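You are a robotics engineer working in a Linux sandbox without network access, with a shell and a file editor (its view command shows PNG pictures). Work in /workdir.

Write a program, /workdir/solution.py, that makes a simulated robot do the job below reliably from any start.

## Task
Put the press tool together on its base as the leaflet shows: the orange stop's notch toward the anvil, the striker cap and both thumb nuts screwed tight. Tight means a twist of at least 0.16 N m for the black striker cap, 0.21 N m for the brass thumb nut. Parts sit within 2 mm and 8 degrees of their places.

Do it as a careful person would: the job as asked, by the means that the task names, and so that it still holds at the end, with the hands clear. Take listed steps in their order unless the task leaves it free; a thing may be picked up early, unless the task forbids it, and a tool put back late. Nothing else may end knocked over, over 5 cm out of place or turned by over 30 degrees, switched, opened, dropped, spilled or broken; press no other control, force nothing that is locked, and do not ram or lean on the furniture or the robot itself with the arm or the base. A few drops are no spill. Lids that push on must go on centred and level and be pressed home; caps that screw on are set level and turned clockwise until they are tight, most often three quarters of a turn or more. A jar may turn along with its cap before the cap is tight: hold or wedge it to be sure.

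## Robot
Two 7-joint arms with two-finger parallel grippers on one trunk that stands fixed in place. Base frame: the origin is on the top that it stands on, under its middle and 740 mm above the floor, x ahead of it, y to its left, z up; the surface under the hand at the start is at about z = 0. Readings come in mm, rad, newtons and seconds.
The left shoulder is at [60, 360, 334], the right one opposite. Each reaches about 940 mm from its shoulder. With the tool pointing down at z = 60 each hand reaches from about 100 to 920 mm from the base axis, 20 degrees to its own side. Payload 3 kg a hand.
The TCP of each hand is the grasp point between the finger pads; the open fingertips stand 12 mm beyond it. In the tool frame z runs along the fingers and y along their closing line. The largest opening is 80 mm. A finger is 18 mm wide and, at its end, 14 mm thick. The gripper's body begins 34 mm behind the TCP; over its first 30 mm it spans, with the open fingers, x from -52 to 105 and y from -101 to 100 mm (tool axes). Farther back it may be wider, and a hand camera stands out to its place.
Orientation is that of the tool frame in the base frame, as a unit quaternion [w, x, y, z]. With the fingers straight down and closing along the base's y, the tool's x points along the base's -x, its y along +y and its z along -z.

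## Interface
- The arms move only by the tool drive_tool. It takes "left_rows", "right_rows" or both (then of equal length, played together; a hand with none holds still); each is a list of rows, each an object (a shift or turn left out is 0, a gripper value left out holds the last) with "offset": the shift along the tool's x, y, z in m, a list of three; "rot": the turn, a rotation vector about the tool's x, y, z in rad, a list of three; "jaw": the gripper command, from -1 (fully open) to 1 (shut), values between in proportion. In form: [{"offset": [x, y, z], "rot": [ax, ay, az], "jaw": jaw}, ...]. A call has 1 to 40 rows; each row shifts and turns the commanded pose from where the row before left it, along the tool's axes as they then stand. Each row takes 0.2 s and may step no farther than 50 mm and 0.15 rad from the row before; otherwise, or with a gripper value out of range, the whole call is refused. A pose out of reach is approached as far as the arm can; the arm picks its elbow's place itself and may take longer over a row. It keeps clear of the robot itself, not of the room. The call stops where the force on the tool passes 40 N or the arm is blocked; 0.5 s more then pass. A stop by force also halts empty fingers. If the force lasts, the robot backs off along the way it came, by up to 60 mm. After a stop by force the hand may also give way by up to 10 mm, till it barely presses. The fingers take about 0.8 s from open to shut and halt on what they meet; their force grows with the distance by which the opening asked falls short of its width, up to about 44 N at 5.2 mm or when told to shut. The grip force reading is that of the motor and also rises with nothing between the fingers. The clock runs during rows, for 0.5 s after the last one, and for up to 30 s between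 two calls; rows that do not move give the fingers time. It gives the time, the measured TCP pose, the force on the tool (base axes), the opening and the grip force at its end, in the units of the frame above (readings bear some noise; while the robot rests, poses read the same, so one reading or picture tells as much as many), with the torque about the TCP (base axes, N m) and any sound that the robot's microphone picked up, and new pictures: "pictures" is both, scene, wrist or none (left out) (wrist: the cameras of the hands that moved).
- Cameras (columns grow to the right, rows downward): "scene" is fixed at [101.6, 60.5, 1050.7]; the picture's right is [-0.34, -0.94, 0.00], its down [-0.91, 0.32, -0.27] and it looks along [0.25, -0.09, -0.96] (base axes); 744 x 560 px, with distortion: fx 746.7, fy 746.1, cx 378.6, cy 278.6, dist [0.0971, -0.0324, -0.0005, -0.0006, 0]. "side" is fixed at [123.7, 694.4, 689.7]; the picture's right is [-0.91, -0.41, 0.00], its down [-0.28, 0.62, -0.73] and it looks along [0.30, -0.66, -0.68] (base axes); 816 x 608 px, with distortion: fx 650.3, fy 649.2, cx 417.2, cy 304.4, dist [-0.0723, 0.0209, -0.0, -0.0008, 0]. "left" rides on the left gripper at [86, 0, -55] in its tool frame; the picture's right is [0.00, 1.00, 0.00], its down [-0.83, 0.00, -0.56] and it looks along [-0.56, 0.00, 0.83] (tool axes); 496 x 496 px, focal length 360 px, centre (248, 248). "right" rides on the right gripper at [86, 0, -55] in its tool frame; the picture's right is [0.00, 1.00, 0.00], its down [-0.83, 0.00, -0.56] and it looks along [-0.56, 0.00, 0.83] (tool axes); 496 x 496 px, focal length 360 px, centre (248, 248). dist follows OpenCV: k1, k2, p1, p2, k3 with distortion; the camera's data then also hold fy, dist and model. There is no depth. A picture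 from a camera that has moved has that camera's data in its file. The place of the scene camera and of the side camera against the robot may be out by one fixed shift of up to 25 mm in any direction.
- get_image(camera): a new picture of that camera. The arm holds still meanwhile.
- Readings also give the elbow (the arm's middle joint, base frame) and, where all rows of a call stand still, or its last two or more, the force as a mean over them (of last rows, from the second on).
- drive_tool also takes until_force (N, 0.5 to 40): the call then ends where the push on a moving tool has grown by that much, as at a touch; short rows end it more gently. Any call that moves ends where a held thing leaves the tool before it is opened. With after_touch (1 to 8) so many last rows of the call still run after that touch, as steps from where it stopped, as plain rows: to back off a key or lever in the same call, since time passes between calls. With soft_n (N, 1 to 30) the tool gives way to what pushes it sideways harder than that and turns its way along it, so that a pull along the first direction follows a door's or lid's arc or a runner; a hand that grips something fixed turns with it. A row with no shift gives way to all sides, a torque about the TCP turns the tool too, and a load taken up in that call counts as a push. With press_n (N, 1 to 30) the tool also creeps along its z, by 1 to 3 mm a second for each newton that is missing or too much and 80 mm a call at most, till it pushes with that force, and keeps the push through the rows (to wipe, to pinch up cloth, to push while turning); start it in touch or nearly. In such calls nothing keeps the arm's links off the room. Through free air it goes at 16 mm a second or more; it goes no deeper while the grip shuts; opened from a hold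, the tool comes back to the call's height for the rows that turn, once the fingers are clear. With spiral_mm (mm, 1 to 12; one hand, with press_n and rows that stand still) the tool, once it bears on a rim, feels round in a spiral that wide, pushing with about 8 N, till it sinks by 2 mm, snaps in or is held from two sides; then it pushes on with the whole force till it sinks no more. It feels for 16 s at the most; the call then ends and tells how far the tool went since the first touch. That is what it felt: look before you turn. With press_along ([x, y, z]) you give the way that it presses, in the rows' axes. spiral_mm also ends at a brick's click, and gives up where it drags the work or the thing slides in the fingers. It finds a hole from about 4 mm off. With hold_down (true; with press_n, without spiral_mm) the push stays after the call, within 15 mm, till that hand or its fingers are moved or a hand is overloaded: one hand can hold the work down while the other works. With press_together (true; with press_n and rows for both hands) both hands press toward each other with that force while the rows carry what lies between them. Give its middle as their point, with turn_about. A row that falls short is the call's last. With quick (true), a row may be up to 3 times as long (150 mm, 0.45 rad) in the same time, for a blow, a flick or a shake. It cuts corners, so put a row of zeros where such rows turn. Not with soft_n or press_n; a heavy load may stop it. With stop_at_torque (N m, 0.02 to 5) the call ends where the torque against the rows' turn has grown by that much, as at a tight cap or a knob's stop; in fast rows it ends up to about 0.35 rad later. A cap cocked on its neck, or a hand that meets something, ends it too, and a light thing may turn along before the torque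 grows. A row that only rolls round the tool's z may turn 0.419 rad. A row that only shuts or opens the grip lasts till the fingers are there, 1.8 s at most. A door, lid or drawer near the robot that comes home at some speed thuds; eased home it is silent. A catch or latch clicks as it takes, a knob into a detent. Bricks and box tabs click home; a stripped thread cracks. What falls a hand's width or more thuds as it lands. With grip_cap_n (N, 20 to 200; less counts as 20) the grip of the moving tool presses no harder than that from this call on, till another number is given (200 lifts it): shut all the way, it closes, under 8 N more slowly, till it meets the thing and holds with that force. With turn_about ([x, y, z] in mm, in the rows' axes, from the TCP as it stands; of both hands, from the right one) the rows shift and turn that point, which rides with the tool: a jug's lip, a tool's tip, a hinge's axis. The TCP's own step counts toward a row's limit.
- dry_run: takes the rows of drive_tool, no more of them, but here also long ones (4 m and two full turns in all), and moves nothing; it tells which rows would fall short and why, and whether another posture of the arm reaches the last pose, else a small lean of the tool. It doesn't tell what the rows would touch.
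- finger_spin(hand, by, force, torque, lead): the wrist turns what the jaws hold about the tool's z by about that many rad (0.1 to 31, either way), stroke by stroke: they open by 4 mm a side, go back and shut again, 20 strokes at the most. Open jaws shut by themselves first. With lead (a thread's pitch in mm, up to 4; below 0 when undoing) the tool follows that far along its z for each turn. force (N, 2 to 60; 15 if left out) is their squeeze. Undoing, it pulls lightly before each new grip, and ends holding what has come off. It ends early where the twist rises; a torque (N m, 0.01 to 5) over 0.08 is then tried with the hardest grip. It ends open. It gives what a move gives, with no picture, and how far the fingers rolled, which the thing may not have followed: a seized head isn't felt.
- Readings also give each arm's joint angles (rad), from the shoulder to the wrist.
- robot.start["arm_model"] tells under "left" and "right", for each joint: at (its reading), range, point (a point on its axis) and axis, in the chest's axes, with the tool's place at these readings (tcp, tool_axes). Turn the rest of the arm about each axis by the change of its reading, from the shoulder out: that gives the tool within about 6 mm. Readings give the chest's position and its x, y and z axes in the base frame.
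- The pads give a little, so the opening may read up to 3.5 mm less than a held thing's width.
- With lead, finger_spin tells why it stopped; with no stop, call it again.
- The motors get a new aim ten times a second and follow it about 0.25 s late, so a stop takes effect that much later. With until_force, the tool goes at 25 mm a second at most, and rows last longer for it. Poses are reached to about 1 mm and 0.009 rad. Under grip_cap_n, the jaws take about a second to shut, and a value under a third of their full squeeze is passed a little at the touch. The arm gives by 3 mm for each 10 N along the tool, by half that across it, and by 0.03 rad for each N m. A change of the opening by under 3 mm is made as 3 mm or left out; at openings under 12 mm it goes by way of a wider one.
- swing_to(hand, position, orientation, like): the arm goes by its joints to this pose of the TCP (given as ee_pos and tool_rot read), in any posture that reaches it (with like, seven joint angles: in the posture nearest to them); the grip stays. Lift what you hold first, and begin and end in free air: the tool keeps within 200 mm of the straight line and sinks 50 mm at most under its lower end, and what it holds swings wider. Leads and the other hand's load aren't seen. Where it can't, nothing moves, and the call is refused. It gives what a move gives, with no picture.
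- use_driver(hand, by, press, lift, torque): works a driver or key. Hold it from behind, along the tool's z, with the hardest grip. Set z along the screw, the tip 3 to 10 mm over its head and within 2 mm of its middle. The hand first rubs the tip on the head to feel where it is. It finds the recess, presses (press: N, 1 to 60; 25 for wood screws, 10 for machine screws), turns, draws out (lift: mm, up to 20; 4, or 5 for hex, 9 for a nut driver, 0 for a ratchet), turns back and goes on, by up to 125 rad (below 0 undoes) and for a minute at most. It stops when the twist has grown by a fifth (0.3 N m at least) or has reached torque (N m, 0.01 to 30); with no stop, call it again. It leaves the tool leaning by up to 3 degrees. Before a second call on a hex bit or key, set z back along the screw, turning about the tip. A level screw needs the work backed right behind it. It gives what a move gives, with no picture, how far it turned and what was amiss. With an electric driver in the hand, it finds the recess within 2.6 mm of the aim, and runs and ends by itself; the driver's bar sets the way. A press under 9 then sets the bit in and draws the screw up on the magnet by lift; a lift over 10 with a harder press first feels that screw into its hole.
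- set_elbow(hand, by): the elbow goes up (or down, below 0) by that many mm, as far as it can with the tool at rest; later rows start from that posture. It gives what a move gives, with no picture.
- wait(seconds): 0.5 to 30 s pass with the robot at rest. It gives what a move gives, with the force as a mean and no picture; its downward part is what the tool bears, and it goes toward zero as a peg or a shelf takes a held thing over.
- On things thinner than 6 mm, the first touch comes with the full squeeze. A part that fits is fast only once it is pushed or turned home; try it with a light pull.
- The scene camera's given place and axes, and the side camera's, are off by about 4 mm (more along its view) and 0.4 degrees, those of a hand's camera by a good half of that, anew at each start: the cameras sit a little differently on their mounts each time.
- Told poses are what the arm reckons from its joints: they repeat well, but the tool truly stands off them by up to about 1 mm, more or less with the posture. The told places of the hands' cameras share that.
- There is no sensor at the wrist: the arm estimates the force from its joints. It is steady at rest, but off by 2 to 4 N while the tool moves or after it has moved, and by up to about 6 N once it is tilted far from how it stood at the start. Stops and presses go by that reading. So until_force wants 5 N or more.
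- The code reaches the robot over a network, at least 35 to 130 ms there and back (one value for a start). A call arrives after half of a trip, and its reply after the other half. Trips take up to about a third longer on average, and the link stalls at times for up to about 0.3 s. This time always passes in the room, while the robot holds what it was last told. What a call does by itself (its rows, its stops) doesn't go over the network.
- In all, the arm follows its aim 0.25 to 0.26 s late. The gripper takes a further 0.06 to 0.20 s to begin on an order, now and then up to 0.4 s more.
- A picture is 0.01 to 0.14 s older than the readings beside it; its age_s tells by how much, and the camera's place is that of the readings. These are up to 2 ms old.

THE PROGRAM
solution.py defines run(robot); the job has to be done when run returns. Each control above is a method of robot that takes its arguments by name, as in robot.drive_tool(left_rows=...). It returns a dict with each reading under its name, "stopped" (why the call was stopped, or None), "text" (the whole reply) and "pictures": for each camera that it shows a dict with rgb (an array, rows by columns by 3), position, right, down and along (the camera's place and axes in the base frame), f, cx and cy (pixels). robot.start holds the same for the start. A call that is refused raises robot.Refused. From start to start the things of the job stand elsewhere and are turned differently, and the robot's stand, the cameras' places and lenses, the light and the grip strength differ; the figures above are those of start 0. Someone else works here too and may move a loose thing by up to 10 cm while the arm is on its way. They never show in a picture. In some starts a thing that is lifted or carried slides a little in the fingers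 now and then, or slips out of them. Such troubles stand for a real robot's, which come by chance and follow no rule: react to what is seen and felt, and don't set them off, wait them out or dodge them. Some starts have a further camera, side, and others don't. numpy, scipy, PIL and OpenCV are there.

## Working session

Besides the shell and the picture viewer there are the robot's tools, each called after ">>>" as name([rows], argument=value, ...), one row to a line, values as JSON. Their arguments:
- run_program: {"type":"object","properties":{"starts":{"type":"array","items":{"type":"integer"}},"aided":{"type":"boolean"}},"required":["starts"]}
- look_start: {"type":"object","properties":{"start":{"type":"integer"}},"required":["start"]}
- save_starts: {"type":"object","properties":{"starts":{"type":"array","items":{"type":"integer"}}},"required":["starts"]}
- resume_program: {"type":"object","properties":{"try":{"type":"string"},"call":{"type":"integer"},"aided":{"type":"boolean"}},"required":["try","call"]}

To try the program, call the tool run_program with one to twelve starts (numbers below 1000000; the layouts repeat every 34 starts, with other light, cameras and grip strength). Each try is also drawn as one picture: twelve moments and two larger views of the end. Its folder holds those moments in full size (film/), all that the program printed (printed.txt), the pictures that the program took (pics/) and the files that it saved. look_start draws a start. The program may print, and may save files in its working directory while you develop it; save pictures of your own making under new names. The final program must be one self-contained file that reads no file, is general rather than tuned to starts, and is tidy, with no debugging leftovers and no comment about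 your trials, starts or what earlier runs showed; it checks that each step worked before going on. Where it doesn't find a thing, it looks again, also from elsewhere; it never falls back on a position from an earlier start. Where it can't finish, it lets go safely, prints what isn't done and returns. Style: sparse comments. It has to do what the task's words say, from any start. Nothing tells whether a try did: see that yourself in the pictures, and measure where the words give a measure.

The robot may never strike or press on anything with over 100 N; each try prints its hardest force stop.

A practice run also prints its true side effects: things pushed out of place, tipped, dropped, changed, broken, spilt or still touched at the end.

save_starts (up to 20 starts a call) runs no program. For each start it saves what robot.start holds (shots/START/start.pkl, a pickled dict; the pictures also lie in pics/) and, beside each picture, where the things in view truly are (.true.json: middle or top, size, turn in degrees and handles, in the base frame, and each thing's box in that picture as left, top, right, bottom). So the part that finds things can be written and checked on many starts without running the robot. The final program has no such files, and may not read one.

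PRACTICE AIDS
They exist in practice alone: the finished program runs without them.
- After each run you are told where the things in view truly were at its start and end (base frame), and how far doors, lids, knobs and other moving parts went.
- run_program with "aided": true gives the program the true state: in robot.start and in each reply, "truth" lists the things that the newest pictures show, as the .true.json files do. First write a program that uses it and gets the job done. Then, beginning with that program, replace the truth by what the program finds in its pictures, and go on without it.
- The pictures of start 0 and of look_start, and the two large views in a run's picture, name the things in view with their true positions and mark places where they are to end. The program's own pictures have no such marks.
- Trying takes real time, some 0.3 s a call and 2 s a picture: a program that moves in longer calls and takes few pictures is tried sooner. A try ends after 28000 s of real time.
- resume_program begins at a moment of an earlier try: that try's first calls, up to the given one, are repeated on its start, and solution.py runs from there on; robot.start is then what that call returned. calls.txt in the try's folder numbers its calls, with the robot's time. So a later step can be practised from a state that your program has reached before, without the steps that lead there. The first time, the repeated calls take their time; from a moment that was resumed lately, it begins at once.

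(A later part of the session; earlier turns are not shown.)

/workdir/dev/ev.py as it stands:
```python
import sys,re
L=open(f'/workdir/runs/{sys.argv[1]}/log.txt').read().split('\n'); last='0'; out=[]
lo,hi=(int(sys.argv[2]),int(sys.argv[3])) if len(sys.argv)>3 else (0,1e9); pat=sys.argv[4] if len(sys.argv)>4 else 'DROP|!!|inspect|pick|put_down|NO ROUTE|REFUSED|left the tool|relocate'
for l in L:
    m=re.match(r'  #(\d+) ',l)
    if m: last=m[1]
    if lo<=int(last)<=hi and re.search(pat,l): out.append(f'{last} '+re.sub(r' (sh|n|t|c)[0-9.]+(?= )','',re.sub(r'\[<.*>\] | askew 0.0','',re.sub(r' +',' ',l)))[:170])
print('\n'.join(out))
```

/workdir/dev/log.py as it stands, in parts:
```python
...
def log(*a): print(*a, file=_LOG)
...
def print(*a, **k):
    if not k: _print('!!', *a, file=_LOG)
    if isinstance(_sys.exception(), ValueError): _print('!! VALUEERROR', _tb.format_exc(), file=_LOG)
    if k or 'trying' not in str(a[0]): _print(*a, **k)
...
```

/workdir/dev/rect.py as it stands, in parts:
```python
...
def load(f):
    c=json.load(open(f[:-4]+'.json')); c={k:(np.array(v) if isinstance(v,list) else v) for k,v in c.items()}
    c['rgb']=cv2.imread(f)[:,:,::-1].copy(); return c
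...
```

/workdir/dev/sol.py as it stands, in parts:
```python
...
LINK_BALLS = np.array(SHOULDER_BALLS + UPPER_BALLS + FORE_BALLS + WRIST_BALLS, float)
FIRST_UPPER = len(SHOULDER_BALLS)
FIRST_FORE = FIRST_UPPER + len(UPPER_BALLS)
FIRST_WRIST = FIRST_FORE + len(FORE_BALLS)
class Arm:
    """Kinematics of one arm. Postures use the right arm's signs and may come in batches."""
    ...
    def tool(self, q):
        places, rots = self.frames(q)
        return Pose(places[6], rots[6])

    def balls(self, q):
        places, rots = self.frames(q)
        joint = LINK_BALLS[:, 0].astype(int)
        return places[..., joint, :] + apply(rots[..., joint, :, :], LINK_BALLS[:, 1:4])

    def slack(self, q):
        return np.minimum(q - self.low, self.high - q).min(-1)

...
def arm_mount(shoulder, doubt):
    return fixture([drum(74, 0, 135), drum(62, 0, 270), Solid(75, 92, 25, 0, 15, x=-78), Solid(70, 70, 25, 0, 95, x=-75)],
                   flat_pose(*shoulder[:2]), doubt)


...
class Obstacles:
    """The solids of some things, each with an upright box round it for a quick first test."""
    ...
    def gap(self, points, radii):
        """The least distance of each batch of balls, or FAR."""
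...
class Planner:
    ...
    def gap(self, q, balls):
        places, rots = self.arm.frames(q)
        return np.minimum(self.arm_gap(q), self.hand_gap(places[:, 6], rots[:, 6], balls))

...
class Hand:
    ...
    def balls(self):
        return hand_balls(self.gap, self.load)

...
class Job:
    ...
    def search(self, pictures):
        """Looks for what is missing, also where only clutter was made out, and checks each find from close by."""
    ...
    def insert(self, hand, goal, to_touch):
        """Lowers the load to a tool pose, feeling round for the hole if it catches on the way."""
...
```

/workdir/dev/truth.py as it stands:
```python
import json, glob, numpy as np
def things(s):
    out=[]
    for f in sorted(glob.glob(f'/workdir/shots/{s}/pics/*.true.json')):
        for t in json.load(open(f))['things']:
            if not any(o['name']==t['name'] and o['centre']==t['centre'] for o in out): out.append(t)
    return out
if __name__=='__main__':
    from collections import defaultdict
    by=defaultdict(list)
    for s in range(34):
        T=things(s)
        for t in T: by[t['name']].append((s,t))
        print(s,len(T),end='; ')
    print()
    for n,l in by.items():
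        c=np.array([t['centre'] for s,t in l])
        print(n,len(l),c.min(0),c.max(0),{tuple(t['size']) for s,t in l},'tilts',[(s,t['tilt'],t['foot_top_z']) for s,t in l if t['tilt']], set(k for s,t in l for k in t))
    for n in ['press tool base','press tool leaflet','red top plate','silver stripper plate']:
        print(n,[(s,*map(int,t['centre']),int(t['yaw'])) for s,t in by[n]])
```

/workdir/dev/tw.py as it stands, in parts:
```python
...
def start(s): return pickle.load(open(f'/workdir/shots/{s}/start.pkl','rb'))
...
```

```bash
cd /workdir && for s in 83 89 91 99 102 105 108 111 117; do echo "== $s"; python3 dev/ev.py 025_start$s 0 9999 '!!|GONE|NO ROUTE|REFUSED|left the tool|relocate|put_down|passed its|blocked|DROPPED|find_near|find_lost' | cut -c1-170; done; grep -h "twist_borne" runs/025*/log.txt | awk '{print $4}' | sort | uniq -c | tr '\n' ';'
```

```text
== 83
62 > find_near [ 271.1 -649.7 6. ]
114 > put_down right
137  #137 REFUSED swing_to it found no way there; nothing moved [ 364.2 -222.2 147.4] [0.53, 0.06, -0.33, 2.55, -2.64, -0.4, -1.26]
190 < GONE [<cap [ 361.8 -706.2 16. ] tilt 0 s0.79 err [-65.2 -57.2 0. ] true tilt 0>]
190 > find_near [ 190.1 -212.3 14. ]
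306 > find_lost cap
636 < NO ROUTE [-0.47, -0.31, -0.06, 2.88, 0.07, 0.85, -2.93] [-2.51, 1.59, 1.77, 2.92, -1.38, 1.63, -2.98] [[315.0, -498.0, 160.0], [315.0, -497.0, 176.0]] arm [40. 40.]
636 !! the right arm finds no clear way; trying again
638 < NO ROUTE [-0.47, -0.31, -0.06, 2.88, 0.07, 0.85, -2.93] [-2.53, 1.51, 1.78, 2.93, -1.35, 1.55, -2.21] [[315.0, -498.0, 160.0], [315.0, -497.0, 176.0]] arm [40. 40.]
638 !! the right arm finds no clear way; trying again
640 < NO ROUTE [-0.47, -0.31, -0.06, 2.88, 0.07, 0.85, -2.93] [-2.56, 1.41, 1.8, 2.93, -1.31, 1.46, -1.71] [[315.0, -498.0, 160.0], [315.0, -497.0, 176.0]] arm [40. 40.] 
640 !! the right arm finds no clear way; trying again
644  #644 REFUSED swing_to it found no way there; nothing moved [ -61.6 -577.6 160.4] [-2.54, -0.3, 1.19, 2.97, -0.84, 1.12, -2.44]
646  #646 REFUSED swing_to it found no way there; nothing moved [ -61.6 -577.6 160.4] [-2.54, -0.3, 1.19, 2.97, -0.84, 1.12, -2.44]
648  #648 REFUSED swing_to it found no way there; nothing moved [ -61.6 -577.6 160.4] [-2.54, -0.3, 1.19, 2.97, -0.84, 1.12, -2.44]
649  #649 REFUSED swing_to it found no way there; nothing moved [ -22.5 -595.2 165.2] [-2.22, -0.3, 0.97, 2.95, -0.76, 1.13, -2.48]
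650  #650 REFUSED swing_to it found no way there; nothing moved [ -3. -516. 117.8] [-2.79, -0.05, 1.55, 2.97, -0.65, 1.23, -2.15]
651  #651 REFUSED swing_to it found no way there; nothing moved [ -3.2 -557.3 136.5] [-2.35, -0.17, 1.15, 2.95, -0.66, 1.18, -2.33]
653  #653 REFUSED swing_to it found no way there; nothing moved [ -3.2 -557.3 136.5] [-2.35, -0.17, 1.15, 2.95, -0.66, 1.18, -2.33]
655  #655 REFUSED swing_to it found no way there; nothing moved [ -3.2 -557.3 136.5] [-2.35, -0.17, 1.15, 2.95, -0.66, 1.18, -2.33]
658  #658 REFUSED swing_to it found no way there; nothing moved [ 315.1 -497.5 175.8] [-2.52, 1.54, 1.78, 2.92, -1.36, 1.59, -1.16]
659  #659 REFUSED swing_to it found no way there; nothing moved [ 315.6 -499. 201.4] [-2.51, 1.55, 1.87, 2.9, -1.27, 1.62, -1.16]
660  #660 REFUSED swing_to it found no way there; nothing moved [ 315.3 -498.8 214.6] [-2.5, 1.55, 1.92, 2.89, -1.23, 1.63, -1.16]
661  #661 REFUSED swing_to it found no way there; nothing moved [ 315. -498.4 221.3] [-2.5, 1.55, 1.94, 2.88, -1.2, 1.64, -1.16]
662  #662 REFUSED swing_to it found no way there; nothing moved [ 315.1 -497.5 175.8] [-2.52, 1.54, 1.78, 2.92, -1.36, 1.59, -1.16]
663  #663 REFUSED swing_to it found no way there; nothing moved [ 315.6 -499. 201.4] [-2.51, 1.55, 1.87, 2.9, -1.27, 1.62, -1.16]
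664  #664 REFUSED swing_to it found no way there; nothing moved [ 315.3 -498.8 214.6] [-2.5, 1.55, 1.92, 2.89, -1.23, 1.63, -1.16]
665  #665 REFUSED swing_to it found no way there; nothing moved [ 315. -498.4 221.3] [-2.5, 1.55, 1.94, 2.88, -1.2, 1.64, -1.16]
665 !! the right arm finds no clear way; trying again
668  #668 REFUSED swing_to it found no way there; nothing moved [ 315.1 -497.5 175.8] [-2.55, 1.42, 1.8, 2.93, -1.32, 1.47, -0.66]
669  #669 REFUSED swing_to it found no way there; nothing moved [ 316.7 -498.1 201.7] [-2.53, 1.49, 1.88, 2.9, -1.25, 1.56, -0.91]
670  #670 REFUSED swing_to it found no way there; nothing moved [ 316.1 -498. 214.8] [-2.51, 1.52, 1.93, 2.89, -1.21, 1.61, -1.04]
671  #671 REFUSED swing_to it found no way there; nothing moved [ 315.5 -498. 221.4] [-2.5, 1.53, 1.95, 2.88, -1.2, 1.63, -1.1]
672  #672 REFUSED swing_to it found no way there; nothing moved [ 315.1 -497.5 175.8] [-2.55, 1.42, 1.8, 2.93, -1.32, 1.47, -0.66]
673  #673 REFUSED swing_to it found no way there; nothing moved [ 316.7 -498.1 201.7] [-2.53, 1.49, 1.88, 2.9, -1.25, 1.56, -0.91]
674  #674 REFUSED swing_to it found no way there; nothing moved [ 316.1 -498. 214.8] [-2.51, 1.52, 1.93, 2.89, -1.21, 1.61, -1.04]
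675  #675 REFUSED swing_to it found no way there; nothing moved [ 315.5 -498. 221.4] [-2.5, 1.53, 1.95, 2.88, -1.2, 1.63, -1.1]
676  #676 REFUSED swing_to it found no way there; nothing moved [ 315.1 -497.5 175.8] [-2.55, 1.42, 1.8, 2.93, -1.32, 1.47, -0.66]
677  #677 REFUSED swing_to it found no way there; nothing moved [ 316.7 -498.1 201.7] [-2.53, 1.49, 1.88, 2.9, -1.25, 1.56, -0.91]
678  #678 REFUSED swing_to it found no way there; nothing moved [ 316.1 -498. 214.8] [-2.51, 1.52, 1.93, 2.89, -1.21, 1.61, -1.04]
679  #679 REFUSED swing_to it found no way there; nothing moved [ 315.5 -498. 221.4] [-2.5, 1.53, 1.95, 2.88, -1.2, 1.63, -1.1]
680  #680 REFUSED swing_to it found no way there; nothing moved [ 315.1 -497.5 175.8] [-2.55, 1.42, 1.8, 2.93, -1.32, 1.47, -0.66]
681  #681 REFUSED swing_to it found no way there; nothing moved [ 316.7 -498.1 201.7] [-2.53, 1.49, 1.88, 2.9, -1.25, 1.56, -0.91]
682  #682 REFUSED swing_to it found no way there; nothing moved [ 316.1 -498. 214.8] [-2.51, 1.52, 1.93, 2.89, -1.21, 1.61, -1.04]
683  #683 REFUSED swing_to it found no way there; nothing moved [ 315.5 -498. 221.4] [-2.5, 1.53, 1.95, 2.88, -1.2, 1.63, -1.1]
683 !! the right arm finds no clear way; trying again
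686  #686 REFUSED swing_to it found no way there; nothing moved [ 315.1 -497.5 175.8] [-2.66, 1.09, 1.91, 2.95, -1.15, 1.16, -3.11]
687  #687 REFUSED swing_to it found no way there; nothing moved [ 318.4 -495.6 204.4] [-2.58, 1.32, 1.94, 2.91, -1.16, 1.41, -2.14]
688  #688 REFUSED swing_to it found no way there; nothing moved [ 317.3 -496.2 217. ] [-2.54, 1.44, 1.95, 2.9, -1.17, 1.53, -1.65]
689  #689 REFUSED swing_to it found no way there; nothing moved [ 316.2 -496.9 222.7] [-2.52, 1.49, 1.96, 2.89, -1.18, 1.59, -1.41]
690  #690 REFUSED swing_to it found no way there; nothing moved [ 315.1 -497.5 175.8] [-2.66, 1.09, 1.91, 2.95, -1.15, 1.16, -3.11]
691  #691 REFUSED swing_to it found no way there; nothing moved [ 318.4 -495.6 204.4] [-2.58, 1.32, 1.94, 2.91, -1.16, 1.41, -2.14]
692  #692 REFUSED swing_to it found no way there; nothing moved [ 317.3 -496.2 217. ] [-2.54, 1.44, 1.95, 2.9, -1.17, 1.53, -1.65]
693  #693 REFUSED swing_to it found no way there; nothing moved [ 316.2 -496.9 222.7] [-2.52, 1.49, 1.96, 2.89, -1.18, 1.59, -1.41]
694  #694 REFUSED swing_to it found no way there; nothing moved [ 315.1 -497.5 175.8] [-2.66, 1.09, 1.91, 2.95, -1.15, 1.16, -3.11]
695  #695 REFUSED swing_to it found no way there; nothing moved [ 318.4 -495.6 204.4] [-2.58, 1.32, 1.94, 2.91, -1.16, 1.41, -2.14]
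696  #696 REFUSED swing_to it found no way there; nothing moved [ 317.3 -496.2 217. ] [-2.54, 1.44, 1.95, 2.9, -1.17, 1.53, -1.65]
697  #697 REFUSED swing_to it found no way there; nothing moved [ 316.2 -496.9 222.7] [-2.52, 1.49, 1.96, 2.89, -1.18, 1.59, -1.41]
698  #698 REFUSED swing_to it found no way there; nothing moved [ 315.1 -497.5 175.8] [-2.66, 1.09, 1.91, 2.95, -1.15, 1.16, -3.11]
699  #699 REFUSED swing_to it found no way there; nothing moved [ 318.4 -495.6 204.4] [-2.58, 1.32, 1.94, 2.91, -1.16, 1.41, -2.14]
700  #700 REFUSED swing_to it found no way there; nothing moved [ 317.3 -496.2 217. ] [-2.54, 1.44, 1.95, 2.9, -1.17, 1.53, -1.65]
701  #701 REFUSED swing_to it found no way there; nothing moved [ 316.2 -496.9 222.7] [-2.52, 1.49, 1.96, 2.89, -1.18, 1.59, -1.41]
701 !! the right arm finds no clear way; trying again
704  #704 REFUSED swing_to it found no way there; nothing moved [ 315.1 -497.5 175.8] [-2.51, 1.59, 1.77, 2.92, -1.38, 1.63, -0.1]
705  #705 REFUSED swing_to it found no way there; nothing moved [ 315.1 -499.5 201.3] [-2.51, 1.57, 1.87, 2.9, -1.28, 1.64, -0.63]
706  #706 REFUSED swing_to it found no way there; nothing moved [ 315. -499.1 214.6] [-2.5, 1.56, 1.92, 2.89, -1.23, 1.65, -0.9]
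707  #707 REFUSED swing_to it found no way there; nothing moved [ 314.8 -498.6 221.3] [-2.5, 1.56, 1.94, 2.88, -1.21, 1.65, -1.03]
708  #708 REFUSED swing_to it found no way there; nothing moved [ 315.1 -497.5 175.8] [-2.51, 1.59, 1.77, 2.92, -1.38, 1.63, -0.1]
709  #709 REFUSED swing_to it found no way there; nothing moved [ 315.1 -499.5 201.3] [-2.51, 1.57, 1.87, 2.9, -1.28, 1.64, -0.63]
710  #710 REFUSED swing_to it found no way there; nothing moved [ 315. -499.1 214.6] [-2.5, 1.56, 1.92, 2.89, -1.23, 1.65, -0.9]
711  #711 REFUSED swing_to it found no way there; nothing moved [ 314.8 -498.6 221.3] [-2.5, 1.56, 1.94, 2.88, -1.21, 1.65, -1.03]
712  #712 REFUSED swing_to it found no way there; nothing moved [ 315.1 -497.5 175.8] [-2.51, 1.59, 1.77, 2.92, -1.38, 1.63, -0.1]
713  #713 REFUSED swing_to it found no way there; nothing moved [ 315.1 -499.5 201.3] [-2.51, 1.57, 1.87, 2.9, -1.28, 1.64, -0.63]
714  #714 REFUSED swing_to it found no way there; nothing moved [ 315. -499.1 214.6] [-2.5, 1.56, 1.92, 2.89, -1.23, 1.65, -0.9]
715  #715 REFUSED swing_to it found no way there; nothing moved [ 314.8 -498.6 221.3] [-2.5, 1.56, 1.94, 2.88, -1.21, 1.65, -1.03]
716  #716 REFUSED swing_to it found no way there; nothing moved [ 315.1 -497.5 175.8] [-2.51, 1.59, 1.77, 2.92, -1.38, 1.63, -0.1]
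717  #717 REFUSED swing_to it found no way there; nothing moved [ 315.1 -499.5 201.3] [-2.51, 1.57, 1.87, 2.9, -1.28, 1.64, -0.63]
718  #718 REFUSED swing_to it found no way there; nothing moved [ 315. -499.1 214.6] [-2.5, 1.56, 1.92, 2.89, -1.23, 1.65, -0.9]
719  #719 REFUSED swing_to it found no way there; nothing moved [ 314.8 -498.6 221.3] [-2.5, 1.56, 1.94, 2.88, -1.21, 1.65, -1.03]
719 !! the right arm finds no clear way; trying again
722  #722 REFUSED swing_to it found no way there; nothing moved [ 315.1 -497.5 175.8] [-2.54, 1.48, 1.79, 2.93, -1.34, 1.53, 0.66]
723  #723 REFUSED swing_to it found no way there; nothing moved [ 316.2 -498.5 201.5] [-2.52, 1.52, 1.88, 2.9, -1.26, 1.59, -0.25]
724  #724 REFUSED swing_to it found no way there; nothing moved [ 315.7 -498.4 214.7] [-2.51, 1.53, 1.92, 2.89, -1.22, 1.62, -0.71]
725  #725 REFUSED swing_to it found no way there; nothing moved [ 315.3 -498.2 221.3] [-2.5, 1.54, 1.95, 2.88, -1.2, 1.64, -0.93]
726  #726 REFUSED swing_to it found no way there; nothing moved [ 315.1 -497.5 175.8] [-2.54, 1.48, 1.79, 2.93, -1.34, 1.53, 0.66]
727  #727 REFUSED swing_to it found no way there; nothing moved [ 316.2 -498.5 201.5] [-2.52, 1.52, 1.88, 2.9, -1.26, 1.59, -0.25]
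728  #728 REFUSED swing_to it found no way there; nothing moved [ 315.7 -498.4 214.7] [-2.51, 1.53, 1.92, 2.89, -1.22, 1.62, -0.71]
729  #729 REFUSED swing_to it found no way there; nothing moved [ 315.3 -498.2 221.3] [-2.5, 1.54, 1.95, 2.88, -1.2, 1.64, -0.93]
730  #730 REFUSED swing_to it found no way there; nothing moved [ 315.1 -497.5 175.8] [-2.54, 1.48, 1.79, 2.93, -1.34, 1.53, 0.66]
731  #731 REFUSED swing_to it found no way there; nothing moved [ 316.2 -498.5 201.5] [-2.52, 1.52, 1.88, 2.9, -1.26, 1.59, -0.25]
732  #732 REFUSED swing_to it found no way there; nothing moved [ 315.7 -498.4 214.7] [-2.51, 1.53, 1.92, 2.89, -1.22, 1.62, -0.71]
733  #733 REFUSED swing_to it found no way there; nothing moved [ 315.3 -498.2 221.3] [-2.5, 1.54, 1.95, 2.88, -1.2, 1.64, -0.93]
734  #734 REFUSED swing_to it found no way there; nothing moved [ 315.1 -497.5 175.8] [-2.54, 1.48, 1.79, 2.93, -1.34, 1.53, 0.66]
735  #735 REFUSED swing_to it found no way there; nothing moved [ 316.2 -498.5 201.5] [-2.52, 1.52, 1.88, 2.9, -1.26, 1.59, -0.25]
736  #736 REFUSED swing_to it found no way there; nothing moved [ 315.7 -498.4 214.7] [-2.51, 1.53, 1.92, 2.89, -1.22, 1.62, -0.71]
737  #737 REFUSED swing_to it found no way there; nothing moved [ 315.3 -498.2 221.3] [-2.5, 1.54, 1.95, 2.88, -1.2, 1.64, -0.93]
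737 !! the right arm finds no clear way; trying again
739 < NO ROUTE [-2.5, 1.55, 1.97, 2.88, -1.18, 1.65, -1.16] [0.47, -1.07, -1.22, 2.95, -1.13, 1.14, -1.03] [[315.0, -498.0, 228.0], [315.0, -497.0, 176.0]] arm [40. 36.8]
739 !! the right arm finds no clear way; trying again
835 !! The press tool is together.
== 89
56 > find_near [ 366.9 -442.9 6. ]
95  #95 drive r [ 196.4 -124.3 61.8] F [ 0. -1.8 0.9] Tz -0.07 gap 0.0 27.2 {'until_force': 10} the held thing left the tool; the commanded pose is now the 
95 !! the dowel is not in the fingers; trying again
235  #235 drive l [369.2 101. 88.5] F [-0.5 0.1 -0.7] Tz -0.15 gap 20.5 0.1 the held thing left the tool; the commanded pose is now the 
235 !! the plate is not in the fingers; trying again
238 > find_lost plate
576 !! The press tool is together.
== 91
233  #233 REFUSED swing_to it found no way there; nothing moved [223.7 -47.4 111. ] [0.68, 0.15, 0.58, 2.64, 1.22, 0.17, -0.36]
662 !! The press tool is together.
== 99
42 > find_near [ 219. -128.2 0. ]
83 !! the dowel slid in the fingers; trying again
241  #241 drive r [378.2 299.6 73.9] F [-1.3 0.8 0.3] Tz -0.15 gap 35.7 0.1 the held thing left the tool; the commanded pose is now the 
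241 !! the plate is not in the fingers; trying again
244 > find_lost plate
599 !! The press tool is together.
== 102
157  #157 swing r [365.3 151.4 151. ] F [0. 0.2 0.2] Tz -0.15 gap 0.0 16.1 the held thing left the tool; the commanded pose is now the ['heard: thud']
157 !! the right arm was stopped on its way: stopped (right hand): the held thing left the tool; the commanded pose is now the measured one; trying again
159 > find_lost stripper
786 !! The press tool is together.
== 105
55  #55 drive l [305.3 29.8 36.7] F [ 1.2 -3.4 3.1] Tz 0.02 gap 29.6 19.7 {'press_n': 12, 'spiral_mm': 3} the force on the tool passed its limit at 40 N (the readings 
92 !! the dowel slid in the fingers; trying again
219 !! the spring is not in the fingers; trying again
221  #221 drive r [150.3 -27.8 92.6] F [ 0. -0.9 -2.5] Tz 0.01 gap 0.0 14.7 {'until_force': 20} the held thing left the tool; the commanded pose is now the 
223 > find_lost spring
713 !! The press tool is together.
== 108
36 < GONE [<anvil [256.8 -42.6 11. ] tilt 0 s0.87 err [-28.2 39.4 0. ] true tilt 0>]
36 > find_near [256.8 -42.6 0. ]
542 !! The press tool is together.
== 111
552 !! The press tool is together.
== 117
509 < NO ROUTE [-0.46, -0.3, -0.08, 2.86, 0.07, 0.86, -2.94] [-2.55, 1.43, 1.8, 2.93, -1.32, 1.48, -2.76] [[316.0, -499.0, 160.0], [316.0, -498.0, 176.0]] arm [40. 40.] h
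509 !! the right arm finds no clear way; trying again
515  #515 REFUSED swing_to it found no way there; nothing moved [ 315.8 -497.7 175.8] [-2.54, 1.45, 1.79, 2.92, -1.33, 1.5, -1.71]
516  #516 REFUSED swing_to it found no way there; nothing moved [ 343.5 -497.6 182.1] [-2.42, 1.38, 1.8, 2.85, -1.29, 1.45, -1.74]
518  #518 REFUSED swing_to it found no way there; nothing moved [ 343.5 -497.6 182.1] [-2.42, 1.38, 1.8, 2.85, -1.29, 1.45, -1.74]
520  #520 REFUSED swing_to it found no way there; nothing moved [ 343.5 -497.6 182.1] [-2.42, 1.38, 1.8, 2.85, -1.29, 1.45, -1.74]
521  #521 REFUSED swing_to it found no way there; nothing moved [ 315.8 -497.7 175.8] [-2.54, 1.45, 1.79, 2.92, -1.33, 1.5, -1.71]
522  #522 REFUSED swing_to it found no way there; nothing moved [ 332.6 -497.8 179.4] [-2.47, 1.39, 1.8, 2.88, -1.3, 1.45, -1.73]
523  #523 REFUSED swing_to it found no way there; nothing moved [ 341.7 -497.4 181.7] [-2.44, 1.35, 1.8, 2.85, -1.29, 1.43, -1.74]
524  #524 REFUSED swing_to it found no way there; nothing moved [ 346.3 -497.1 183. ] [-2.42, 1.34, 1.81, 2.84, -1.28, 1.42, -1.75]
525  #525 REFUSED swing_to it found no way there; nothing moved [ 315.8 -497.7 175.8] [-2.54, 1.45, 1.79, 2.92, -1.33, 1.5, -1.71]
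526  #526 REFUSED swing_to it found no way there; nothing moved [ 332.6 -497.8 179.4] [-2.47, 1.39, 1.8, 2.88, -1.3, 1.45, -1.73]
527  #527 REFUSED swing_to it found no way there; nothing moved [ 341.7 -497.4 181.7] [-2.44, 1.35, 1.8, 2.85, -1.29, 1.43, -1.74]
528  #528 REFUSED swing_to it found no way there; nothing moved [ 346.3 -497.1 183. ] [-2.42, 1.34, 1.81, 2.84, -1.28, 1.42, -1.75]
529  #529 REFUSED swing_to it found no way there; nothing moved [ 315.8 -497.7 175.8] [-2.54, 1.45, 1.79, 2.92, -1.33, 1.5, -1.71]
530  #530 REFUSED swing_to it found no way there; nothing moved [ 332.6 -497.8 179.4] [-2.47, 1.39, 1.8, 2.88, -1.3, 1.45, -1.73]
531  #531 REFUSED swing_to it found no way there; nothing moved [ 341.7 -497.4 181.7] [-2.44, 1.35, 1.8, 2.85, -1.29, 1.43, -1.74]
532  #532 REFUSED swing_to it found no way there; nothing moved [ 346.3 -497.1 183. ] [-2.42, 1.34, 1.81, 2.84, -1.28, 1.42, -1.75]
532 !! the right arm finds no clear way; trying again
535  #535 REFUSED swing_to it found no way there; nothing moved [ 315.8 -497.7 175.8] [-2.54, 1.47, 1.79, 2.92, -1.34, 1.52, -0.66]
536  #536 REFUSED swing_to it found no way there; nothing moved [ 332.5 -497.8 179.4] [-2.47, 1.4, 1.8, 2.88, -1.3, 1.46, -1.2]
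537  #537 REFUSED swing_to it found no way there; nothing moved [ 341.6 -497.4 181.7] [-2.44, 1.36, 1.8, 2.85, -1.29, 1.44, -1.48]
538  #538 REFUSED swing_to it found no way there; nothing moved [ 346.3 -497.1 182.9] [-2.42, 1.34, 1.81, 2.84, -1.28, 1.42, -1.62]
539  #539 REFUSED swing_to it found no way there; nothing moved [ 315.8 -497.7 175.8] [-2.54, 1.47, 1.79, 2.92, -1.34, 1.52, -0.66]
540  #540 REFUSED swing_to it found no way there; nothing moved [ 332.5 -497.8 179.4] [-2.47, 1.4, 1.8, 2.88, -1.3, 1.46, -1.2]
541  #541 REFUSED swing_to it found no way there; nothing moved [ 341.6 -497.4 181.7] [-2.44, 1.36, 1.8, 2.85, -1.29, 1.44, -1.48]
542  #542 REFUSED swing_to it found no way there; nothing moved [ 346.3 -497.1 182.9] [-2.42, 1.34, 1.81, 2.84, -1.28, 1.42, -1.62]
543  #543 REFUSED swing_to it found no way there; nothing moved [ 315.8 -497.7 175.8] [-2.54, 1.47, 1.79, 2.92, -1.34, 1.52, -0.66]
544  #544 REFUSED swing_to it found no way there; nothing moved [ 332.5 -497.8 179.4] [-2.47, 1.4, 1.8, 2.88, -1.3, 1.46, -1.2]
545  #545 REFUSED swing_to it found no way there; nothing moved [ 341.6 -497.4 181.7] [-2.44, 1.36, 1.8, 2.85, -1.29, 1.44, -1.48]
546  #546 REFUSED swing_to it found no way there; nothing moved [ 346.3 -497.1 182.9] [-2.42, 1.34, 1.81, 2.84, -1.28, 1.42, -1.62]
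547  #547 REFUSED swing_to it found no way there; nothing moved [ 315.8 -497.7 175.8] [-2.54, 1.47, 1.79, 2.92, -1.34, 1.52, -0.66]
548  #548 REFUSED swing_to it found no way there; nothing moved [ 332.5 -497.8 179.4] [-2.47, 1.4, 1.8, 2.88, -1.3, 1.46, -1.2]
549  #549 REFUSED swing_to it found no way there; nothing moved [ 341.6 -497.4 181.7] [-2.44, 1.36, 1.8, 2.85, -1.29, 1.44, -1.48]
550  #550 REFUSED swing_to it found no way there; nothing moved [ 346.3 -497.1 182.9] [-2.42, 1.34, 1.81, 2.84, -1.28, 1.42, -1.62]
550 !! the right arm finds no clear way; trying again
553  #553 REFUSED swing_to it found no way there; nothing moved [ 315.8 -497.7 175.8] [-2.67, 1.06, 1.92, 2.95, -1.13, 1.13, -3.39]
554  #554 REFUSED swing_to it found no way there; nothing moved [ 333.6 -498.6 183.6] [-2.54, 1.19, 1.87, 2.89, -1.2, 1.27, -2.57]
555  #555 REFUSED swing_to it found no way there; nothing moved [ 342.4 -498. 184.9] [-2.47, 1.26, 1.84, 2.86, -1.24, 1.34, -2.16]
556  #556 REFUSED swing_to it found no way there; nothing moved [ 346.7 -497.5 184.9] [-2.44, 1.29, 1.82, 2.85, -1.25, 1.37, -1.96]
557  #557 REFUSED swing_to it found no way there; nothing moved [ 315.8 -497.7 175.8] [-2.67, 1.06, 1.92, 2.95, -1.13, 1.13, -3.39]
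558  #558 REFUSED swing_to it found no way there; nothing moved [ 333.6 -498.6 183.6] [-2.54, 1.19, 1.87, 2.89, -1.2, 1.27, -2.57]
559  #559 REFUSED swing_to it found no way there; nothing moved [ 342.4 -498. 184.9] [-2.47, 1.26, 1.84, 2.86, -1.24, 1.34, -2.16]
560  #560 REFUSED swing_to it found no way there; nothing moved [ 346.7 -497.5 184.9] [-2.44, 1.29, 1.82, 2.85, -1.25, 1.37, -1.96]
561  #561 REFUSED swing_to it found no way there; nothing moved [ 315.8 -497.7 175.8] [-2.67, 1.06, 1.92, 2.95, -1.13, 1.13, -3.39]
562  #562 REFUSED swing_to it found no way there; nothing moved [ 333.6 -498.6 183.6] [-2.54, 1.19, 1.87, 2.89, -1.2, 1.27, -2.57]
563  #563 REFUSED swing_to it found no way there; nothing moved [ 342.4 -498. 184.9] [-2.47, 1.26, 1.84, 2.86, -1.24, 1.34, -2.16]
564  #564 REFUSED swing_to it found no way there; nothing moved [ 346.7 -497.5 184.9] [-2.44, 1.29, 1.82, 2.85, -1.25, 1.37, -1.96]
565  #565 REFUSED swing_to it found no way there; nothing moved [ 315.8 -497.7 175.8] [-2.67, 1.06, 1.92, 2.95, -1.13, 1.13, -3.39]
566  #566 REFUSED swing_to it found no way there; nothing moved [ 333.6 -498.6 183.6] [-2.54, 1.19, 1.87, 2.89, -1.2, 1.27, -2.57]
567  #567 REFUSED swing_to it found no way there; nothing moved [ 342.4 -498. 184.9] [-2.47, 1.26, 1.84, 2.86, -1.24, 1.34, -2.16]
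568  #568 REFUSED swing_to it found no way there; nothing moved [ 346.7 -497.5 184.9] [-2.44, 1.29, 1.82, 2.85, -1.25, 1.37, -1.96]
568 !! the right arm finds no clear way; trying again
666 !! The press tool is together.
     25 0.00;      1 0.21;      1 0.23;      1 0.24;      1 0.25;      2 0.30;      1 0.35;      1 0.36;      1 0.37;      1 0.40;      2 0.44;      3 0.45;      1 0.46;      2 0.47;      2 0.48;      1 0.50;      2 0.51;      1 0.52;      1 0.53;      2 0.55;      1 0.60;      1 0.62;      1 0.63;      1 0.71;
```

```bash
cd /workdir && cat > /tmp/t6.py <<'E'
import sys,re,glob,ast,collections; sys.path.insert(0,'/workdir/dev')
from tw import *
S=start(0); arm=Arm(S['arm_model']['right'],S['chest position']); L=Arm(S['arm_model']['left'],S['chest position'])
ref=set()
for f in glob.glob('/workdir/runs/*/log.txt'):
    for l in open(f):
        if 'REFUSED swing' in l:
            m=re.search(r'\[([^\[\]]*)\] (\[[^\[\]]*\])\s*$',l)
            if not m: continue
            pos=np.array(m[1].split(),float); q=np.array(ast.literal_eval(m[2]))
            if q.shape!=(7,): continue
            for a in (arm,L):
                if np.linalg.norm(a.tool(q*a.signs).pos-pos)<15: ref.add(tuple(q*a.signs))
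ref=np.array(sorted(ref)); ok=[]
for f in glob.glob('/workdir/runs/0[12]*/rec/*.pkl'):
    r=pickle.load(open(f,'rb'))[2]
    ok+=[np.array(r['right_joint angles'])*arm.signs,np.array(r['left_joint angles'])*L.signs]
ok=np.unique(np.round(ok,2),axis=0); np.savez('/tmp/post.npz',ref=ref,ok=ok); print(len(ref),len(ok))
E
python3 /tmp/t6.py; cat > /tmp/t7.py <<'E'
import sys; sys.path.insert(0,'/workdir/dev')
from tw import *
S=start(0); arm=Arm(S['arm_model']['right'],S['chest position'])
d=np.load('/tmp/post.npz'); ref,ok=d['ref'],d['ok']; ok=np.r_[ok,[[-2.5,1.55,1.97,2.88,-1.18,1.65,-1.16]]]
def feats(q):
    c=arm.balls(q); r=LINK_BALLS[:,4]
    D=np.linalg.norm(c[:,:,None]-c[:,None],axis=-1)-r[:,None]-r
    f=lambda a,b: D[:,a][:,:,b].min((1,2))
    m=Obstacles([arm_mount(arm.shoulder,0)])
    return np.c_[f(slice(FIRST_FORE,FIRST_WRIST),slice(0,FIRST_UPPER)),f(slice(FIRST_WRIST,None),slice(0,FIRST_UPPER)),f(slice(FIRST_WRIST,None),slice(FIRST_UPPER,FIRST_UPPER+3)),m.gap(c[:,FIRST_FORE:],r[FIRST_FORE:]),m.gap(c[:,FIRST_UPPER:FIRST_FORE],r[FIRST_UPPER:FIRST_FORE]),arm.slack(q)*100]
R,O=feats(ref),feats(ok)
print('ok minima',np.sort(O,0)[:4].T, 'last',O[-1]); print(arm.low,arm.high)
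sel=ref[:,3]>2.75
seen=set()
for q,f in zip(ref[sel],R[sel]):
    k=tuple(np.round(q[:6]*4))
    if k not in seen: seen.add(k); print(q,f.round())
print('ok, folded and low elbow:'); sel=(ok[:,3]>2.75)&(np.abs(ok[:,1])>1.0)
for q,f in list(zip(ok[sel],O[sel]))[::max(sel.sum()//14,1)]: print(q,f.round())
E
python3 /tmp/t7.py
```

```text
329 3294
ok minima [[  49.6    55.39   58.07   58.27]
 [  57.2    57.84   61.89   62.74]
 [ 108.09  117.27  119.09  119.95]
 [  40.     40.     40.     40.  ]
 [  29.44   31.22   39.17   40.  ]
 [-138.31 -132.31 -131.31 -131.31]] last [ 83.45  88.14 193.06  40.    31.22  15.69]
[-2.86 -1.73 -2.86  0.1  -2.86 -0.58 -3.65] [2.86 1.73 2.86 3.04 2.86 3.12 2.08]
[-2.79 -0.05  1.55  2.97 -0.65  1.23 -2.15] [ 64.  54. 175.  40.  40.   7.]
[-2.67  1.06  1.92  2.95 -1.13  1.13 -3.39] [ 70.  65. 178.  40.  40.   9.]
[-2.58 -0.13  1.56  2.97 -1.02  0.78 -0.88] [ 64.  53. 175.  40.  40.   7.]
[-2.58  1.32  1.94  2.91 -1.16  1.41 -2.14] [ 78.  78. 187.  40.  40.  13.]
[-2.55  1.42  1.8   2.93 -1.32  1.47 -0.66] [ 72.  67. 182.  40.  40.  11.]
[-2.54 -0.3   1.19  2.97 -0.84  1.12 -2.44] [ 67.  60. 175.  40.  40.   7.]
[-2.54  1.19  1.87  2.89 -1.2   1.27 -2.57] [ 80.  82. 191.  40.  40.  15.]
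[-2.54  1.44  1.95  2.9  -1.17  1.53 -1.65] [ 80.  81. 189.  40.  40.  14.]
[-2.51  1.57  1.87  2.9  -1.28  1.64 -0.63] [ 78.  78. 189.  40.  29.  14.]
[-2.51  1.59  1.77  2.92 -1.38  1.63 -0.1 ] [ 74.  70. 184.  40.  28.  12.]
[-2.5   1.53  1.95  2.88 -1.2   1.63 -1.1 ] [ 83.  87. 193.  40.  33.  16.]
[-2.47  1.26  1.84  2.86 -1.24  1.34 -2.16] [ 85.  90. 197.  40.  40.  18.]
[-2.44  1.35  1.8   2.85 -1.29  1.43 -1.74] [ 86.  92. 199.  40.  40.  19.]
[-2.42  1.38  1.8   2.85 -1.29  1.45 -1.74] [ 86.  92. 199.  40.  40.  19.]
[-2.35 -0.17  1.15  2.95 -0.66  1.18 -2.33] [ 71.  68. 180.  40.  40.   9.]
[-2.24 -0.08  1.14  2.93 -0.77  0.66 -1.18] [ 75.  74. 183.  40.  40.  11.]
[-2.22 -0.3   0.97  2.95 -0.76  1.13 -2.48] [ 76.  76. 179.  40.  40.   9.]
[-1.83  0.82  1.78  2.89 -1.07  0.89 -0.85] [ 79.  80. 191.  40.  40.  15.]
[-1.79  0.93  1.71  2.88 -1.18  0.98 -0.84] [ 80.  81. 193.  40.  40.  16.]
[-1.78  0.16  0.79  2.81  2.64 -0.24 -0.92] [ 84.  71. 131.  40.  40.  22.]
[-1.77  0.69  1.69  2.86 -1.1   0.78 -1.  ] [ 84.  87. 197.  40.  40.  18.]
[-1.73  0.76  1.75  2.92 -1.18  0.83 -0.98] [ 73.  70. 185.  40.  40.  12.]
[-1.71  0.68  1.59  2.83 -1.15  0.76 -0.97] [ 89.  96. 204.  40.  40.  21.]
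[-1.61  0.71  1.52  2.85 -1.26  0.75 -0.92] [ 85.  90. 199.  40.  40.  19.]
[-1.61  1.38  1.46  2.87 -1.63  1.35 -0.83] [ 82.  84. 195.  40.  40.  17.]
[-1.6   1.28  1.47  2.87 -1.59  1.26  0.74] [ 82.  84. 195.  40.  40.  17.]
[-1.51  1.09  1.6   2.83 -1.32  1.14  0.58] [ 89.  96. 203.  40.  40.  21.]
[-1.51  1.13  1.58  2.83 -1.36  1.17  0.61] [ 89.  96. 203.  40.  40.  21.]
[-1.49  1.06  1.62  2.83 -1.27  1.12  0.55] [ 89.  96. 204.  40.  40.  21.]
[-1.47  0.74  1.42  2.87 -1.42  0.74 -0.84] [ 82.  84. 195.  40.  40.  17.]
[-0.6   0.43  1.58  2.92 -1.11  0.49 -1.1 ] [ 73.  68. 185.  40.  40.  12.]
[-0.58  0.12 -0.16  2.78  1.96 -0.15  2.4 ] [ 94. 120. 172.  40.  40. -32.]
[-0.58  1.23  1.89  2.97 -1.26  1.93 -2.33] [ 66.  58. 174.  40.  40.   7.]
[-0.56  1.36  1.9   2.95 -1.13  1.86 -2.31] [ 70.  64. 178.  40.  40.   9.]
[-0.56  1.43  1.91  2.94 -1.06  1.82 -2.3 ] [ 72.  68. 181.  40.  40.  10.]
[-0.55  1.54  1.87  2.94 -1.05  1.8  -2.28] [ 71.  67. 181.  40.  32.  10.]
[-0.54  1.49  1.81  2.88 -1.13  1.79 -2.29] [ 81.  83. 193.  40.  37.  16.]
[-0.54  1.64  1.72  2.96 -1.2   1.86 -2.24] [ 66.  57. 176.  40.  23.   8.]
[-0.53  1.51  1.73  2.85 -1.18  1.78 -2.38] [ 86.  91. 199.  40.  35.  19.]
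[-0.52  1.31  1.87  2.97 -1.19  2.07 -2.32] [ 66.  57. 174.  40.  40.   7.]
[-0.52  1.34  1.59  2.89 -0.94  1.73 -2.2 ] [ 78.  78. 191.  40.  40.  15.]
[-0.52  1.38  1.61  2.9  -0.97  1.75 -2.2 ] [ 76.  75. 189.  40.  40.  14.]
[-0.52  1.48  1.68  2.86 -1.08  1.83 -2.16] [ 84.  87. 197.  40.  37.  18.]
[-0.5   1.21  1.52  2.85 -1.    1.87 -1.98] [ 85.  90. 200.  40.  40.  19.]
[-0.5   1.42  1.73  2.91 -1.14  1.95 -2.21] [ 75.  72. 187.  40.  40.  13.]
[-0.5   1.68  1.71  2.98 -1.21  1.88 -2.18] [ 62.  50. 172.  40.  20.   5.]
[-0.48  1.25  1.74  2.87 -1.08  2.02 -2.19] [ 82.  85. 195.  40.  40.  17.]
[-0.48  1.31  1.73  2.88 -1.1   1.99 -2.19] [ 80.  82. 193.  40.  40.  16.]
[-0.48  1.4   1.61  2.85 -1.07  1.85 -1.96] [ 85.  90. 200.  40.  40.  19.]
[-0.47  1.34  1.74  2.87 -1.1   1.79 -2.32] [ 82.  85. 195.  40.  40.  17.]
[-0.47  1.56  1.67  2.91 -1.12  1.88 -2.07] [ 75.  72. 187.  40.  30.  13.]
[-0.44  1.47  1.64  2.87 -1.06  1.89 -2.  ] [ 82.  84. 195.  40.  38.  17.]
[-0.2   1.54  1.92  2.97 -0.97  1.77 -2.26] [ 67.  59. 175.  40.  32.   7.]
[-0.13  1.61  1.83  2.97 -0.97  2.07 -2.26] [ 65.  57. 175.  40.  26.   7.]
[-0.09  1.56  1.87  2.94 -0.99  1.94 -2.29] [ 71.  67. 181.  40.  30.  10.]
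[-0.07  1.51  1.75  2.95 -1.17  1.76 -2.33] [ 68.  60. 178.  40.  35.   9.]
[-0.07  1.54  1.88  2.93 -1.01  1.87 -2.31] [ 73.  70. 183.  40.  32.  11.]
[-0.06  1.52  1.83  2.94 -1.09  1.78 -2.33] [ 71.  65. 181.  40.  34.  10.]
[ 0.01 -0.11 -0.91  2.85 -1.41  0.02  1.24] [129. 109. 199.  40.  40.  19.]
[ 0.04 -0.14 -0.67  2.79 -1.18  0.14  1.41] [149. 143. 212.  40.  40.  25.]
[ 0.16 -0.06 -1.2   2.77 -1.59 -0.16  1.53] [134. 121. 200.  40.  40.  27.]
[ 0.65 -0.02 -0.37  2.76 -1.59  0.15 -1.64] [157. 172. 218.  40.  40.  28.]
[ 0.66  0.04 -0.16  2.9  -1.59 -0.04 -1.48] [125. 141. 181.  40.  40.  14.]
[ 0.79 -1.2  -1.33  2.9  -1.25  1.27 -2.96] [109.  77. 189.  40.  40.  14.]
[ 0.81 -0.12 -0.68  2.82 -1.44  0.17 -0.19] [144. 132. 205.  40.  40.  22.]
[ 0.83 -0.04 -0.66  2.84 -1.46  0.02 -0.34] [141. 127. 201.  40.  40.  20.]
[ 1.03 -0.09 -0.23  2.78 -0.55  0.27 -1.85] [148. 179. 216.  40.  40.  26.]
[ 1.24 -0.02 -0.69  2.78 -1.75 -0.12 -2.18] [150. 144. 190.  40.  40.  26.]
[ 1.27 -0.09 -0.35  2.8  -1.87  0.21  1.02] [149. 161. 199.  40.  40.  24.]
[ 1.37 -0.05 -1.08  2.77 -1.63  0.01  0.34] [137. 125. 208.  40.  40.  27.]
ok, folded and low elbow:
[ 0.36 -1.02 -0.98  2.79 -0.84  1.24 -0.48] [137. 126. 213.  40.  40.  25.]
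[ 0.45 -1.02 -1.2   2.96 -1.1   1.1  -0.52] [101.  63. 176.  40.  40.   8.]
[ 1.83  1.57  1.67  2.93 -1.18  1.58 -1.52] [ 71.  65. 183.  40.  29.  11.]
[-2.5   1.55  1.97  2.88 -1.18  1.65 -1.16] [ 83.  88. 193.  40.  31.  16.]
```

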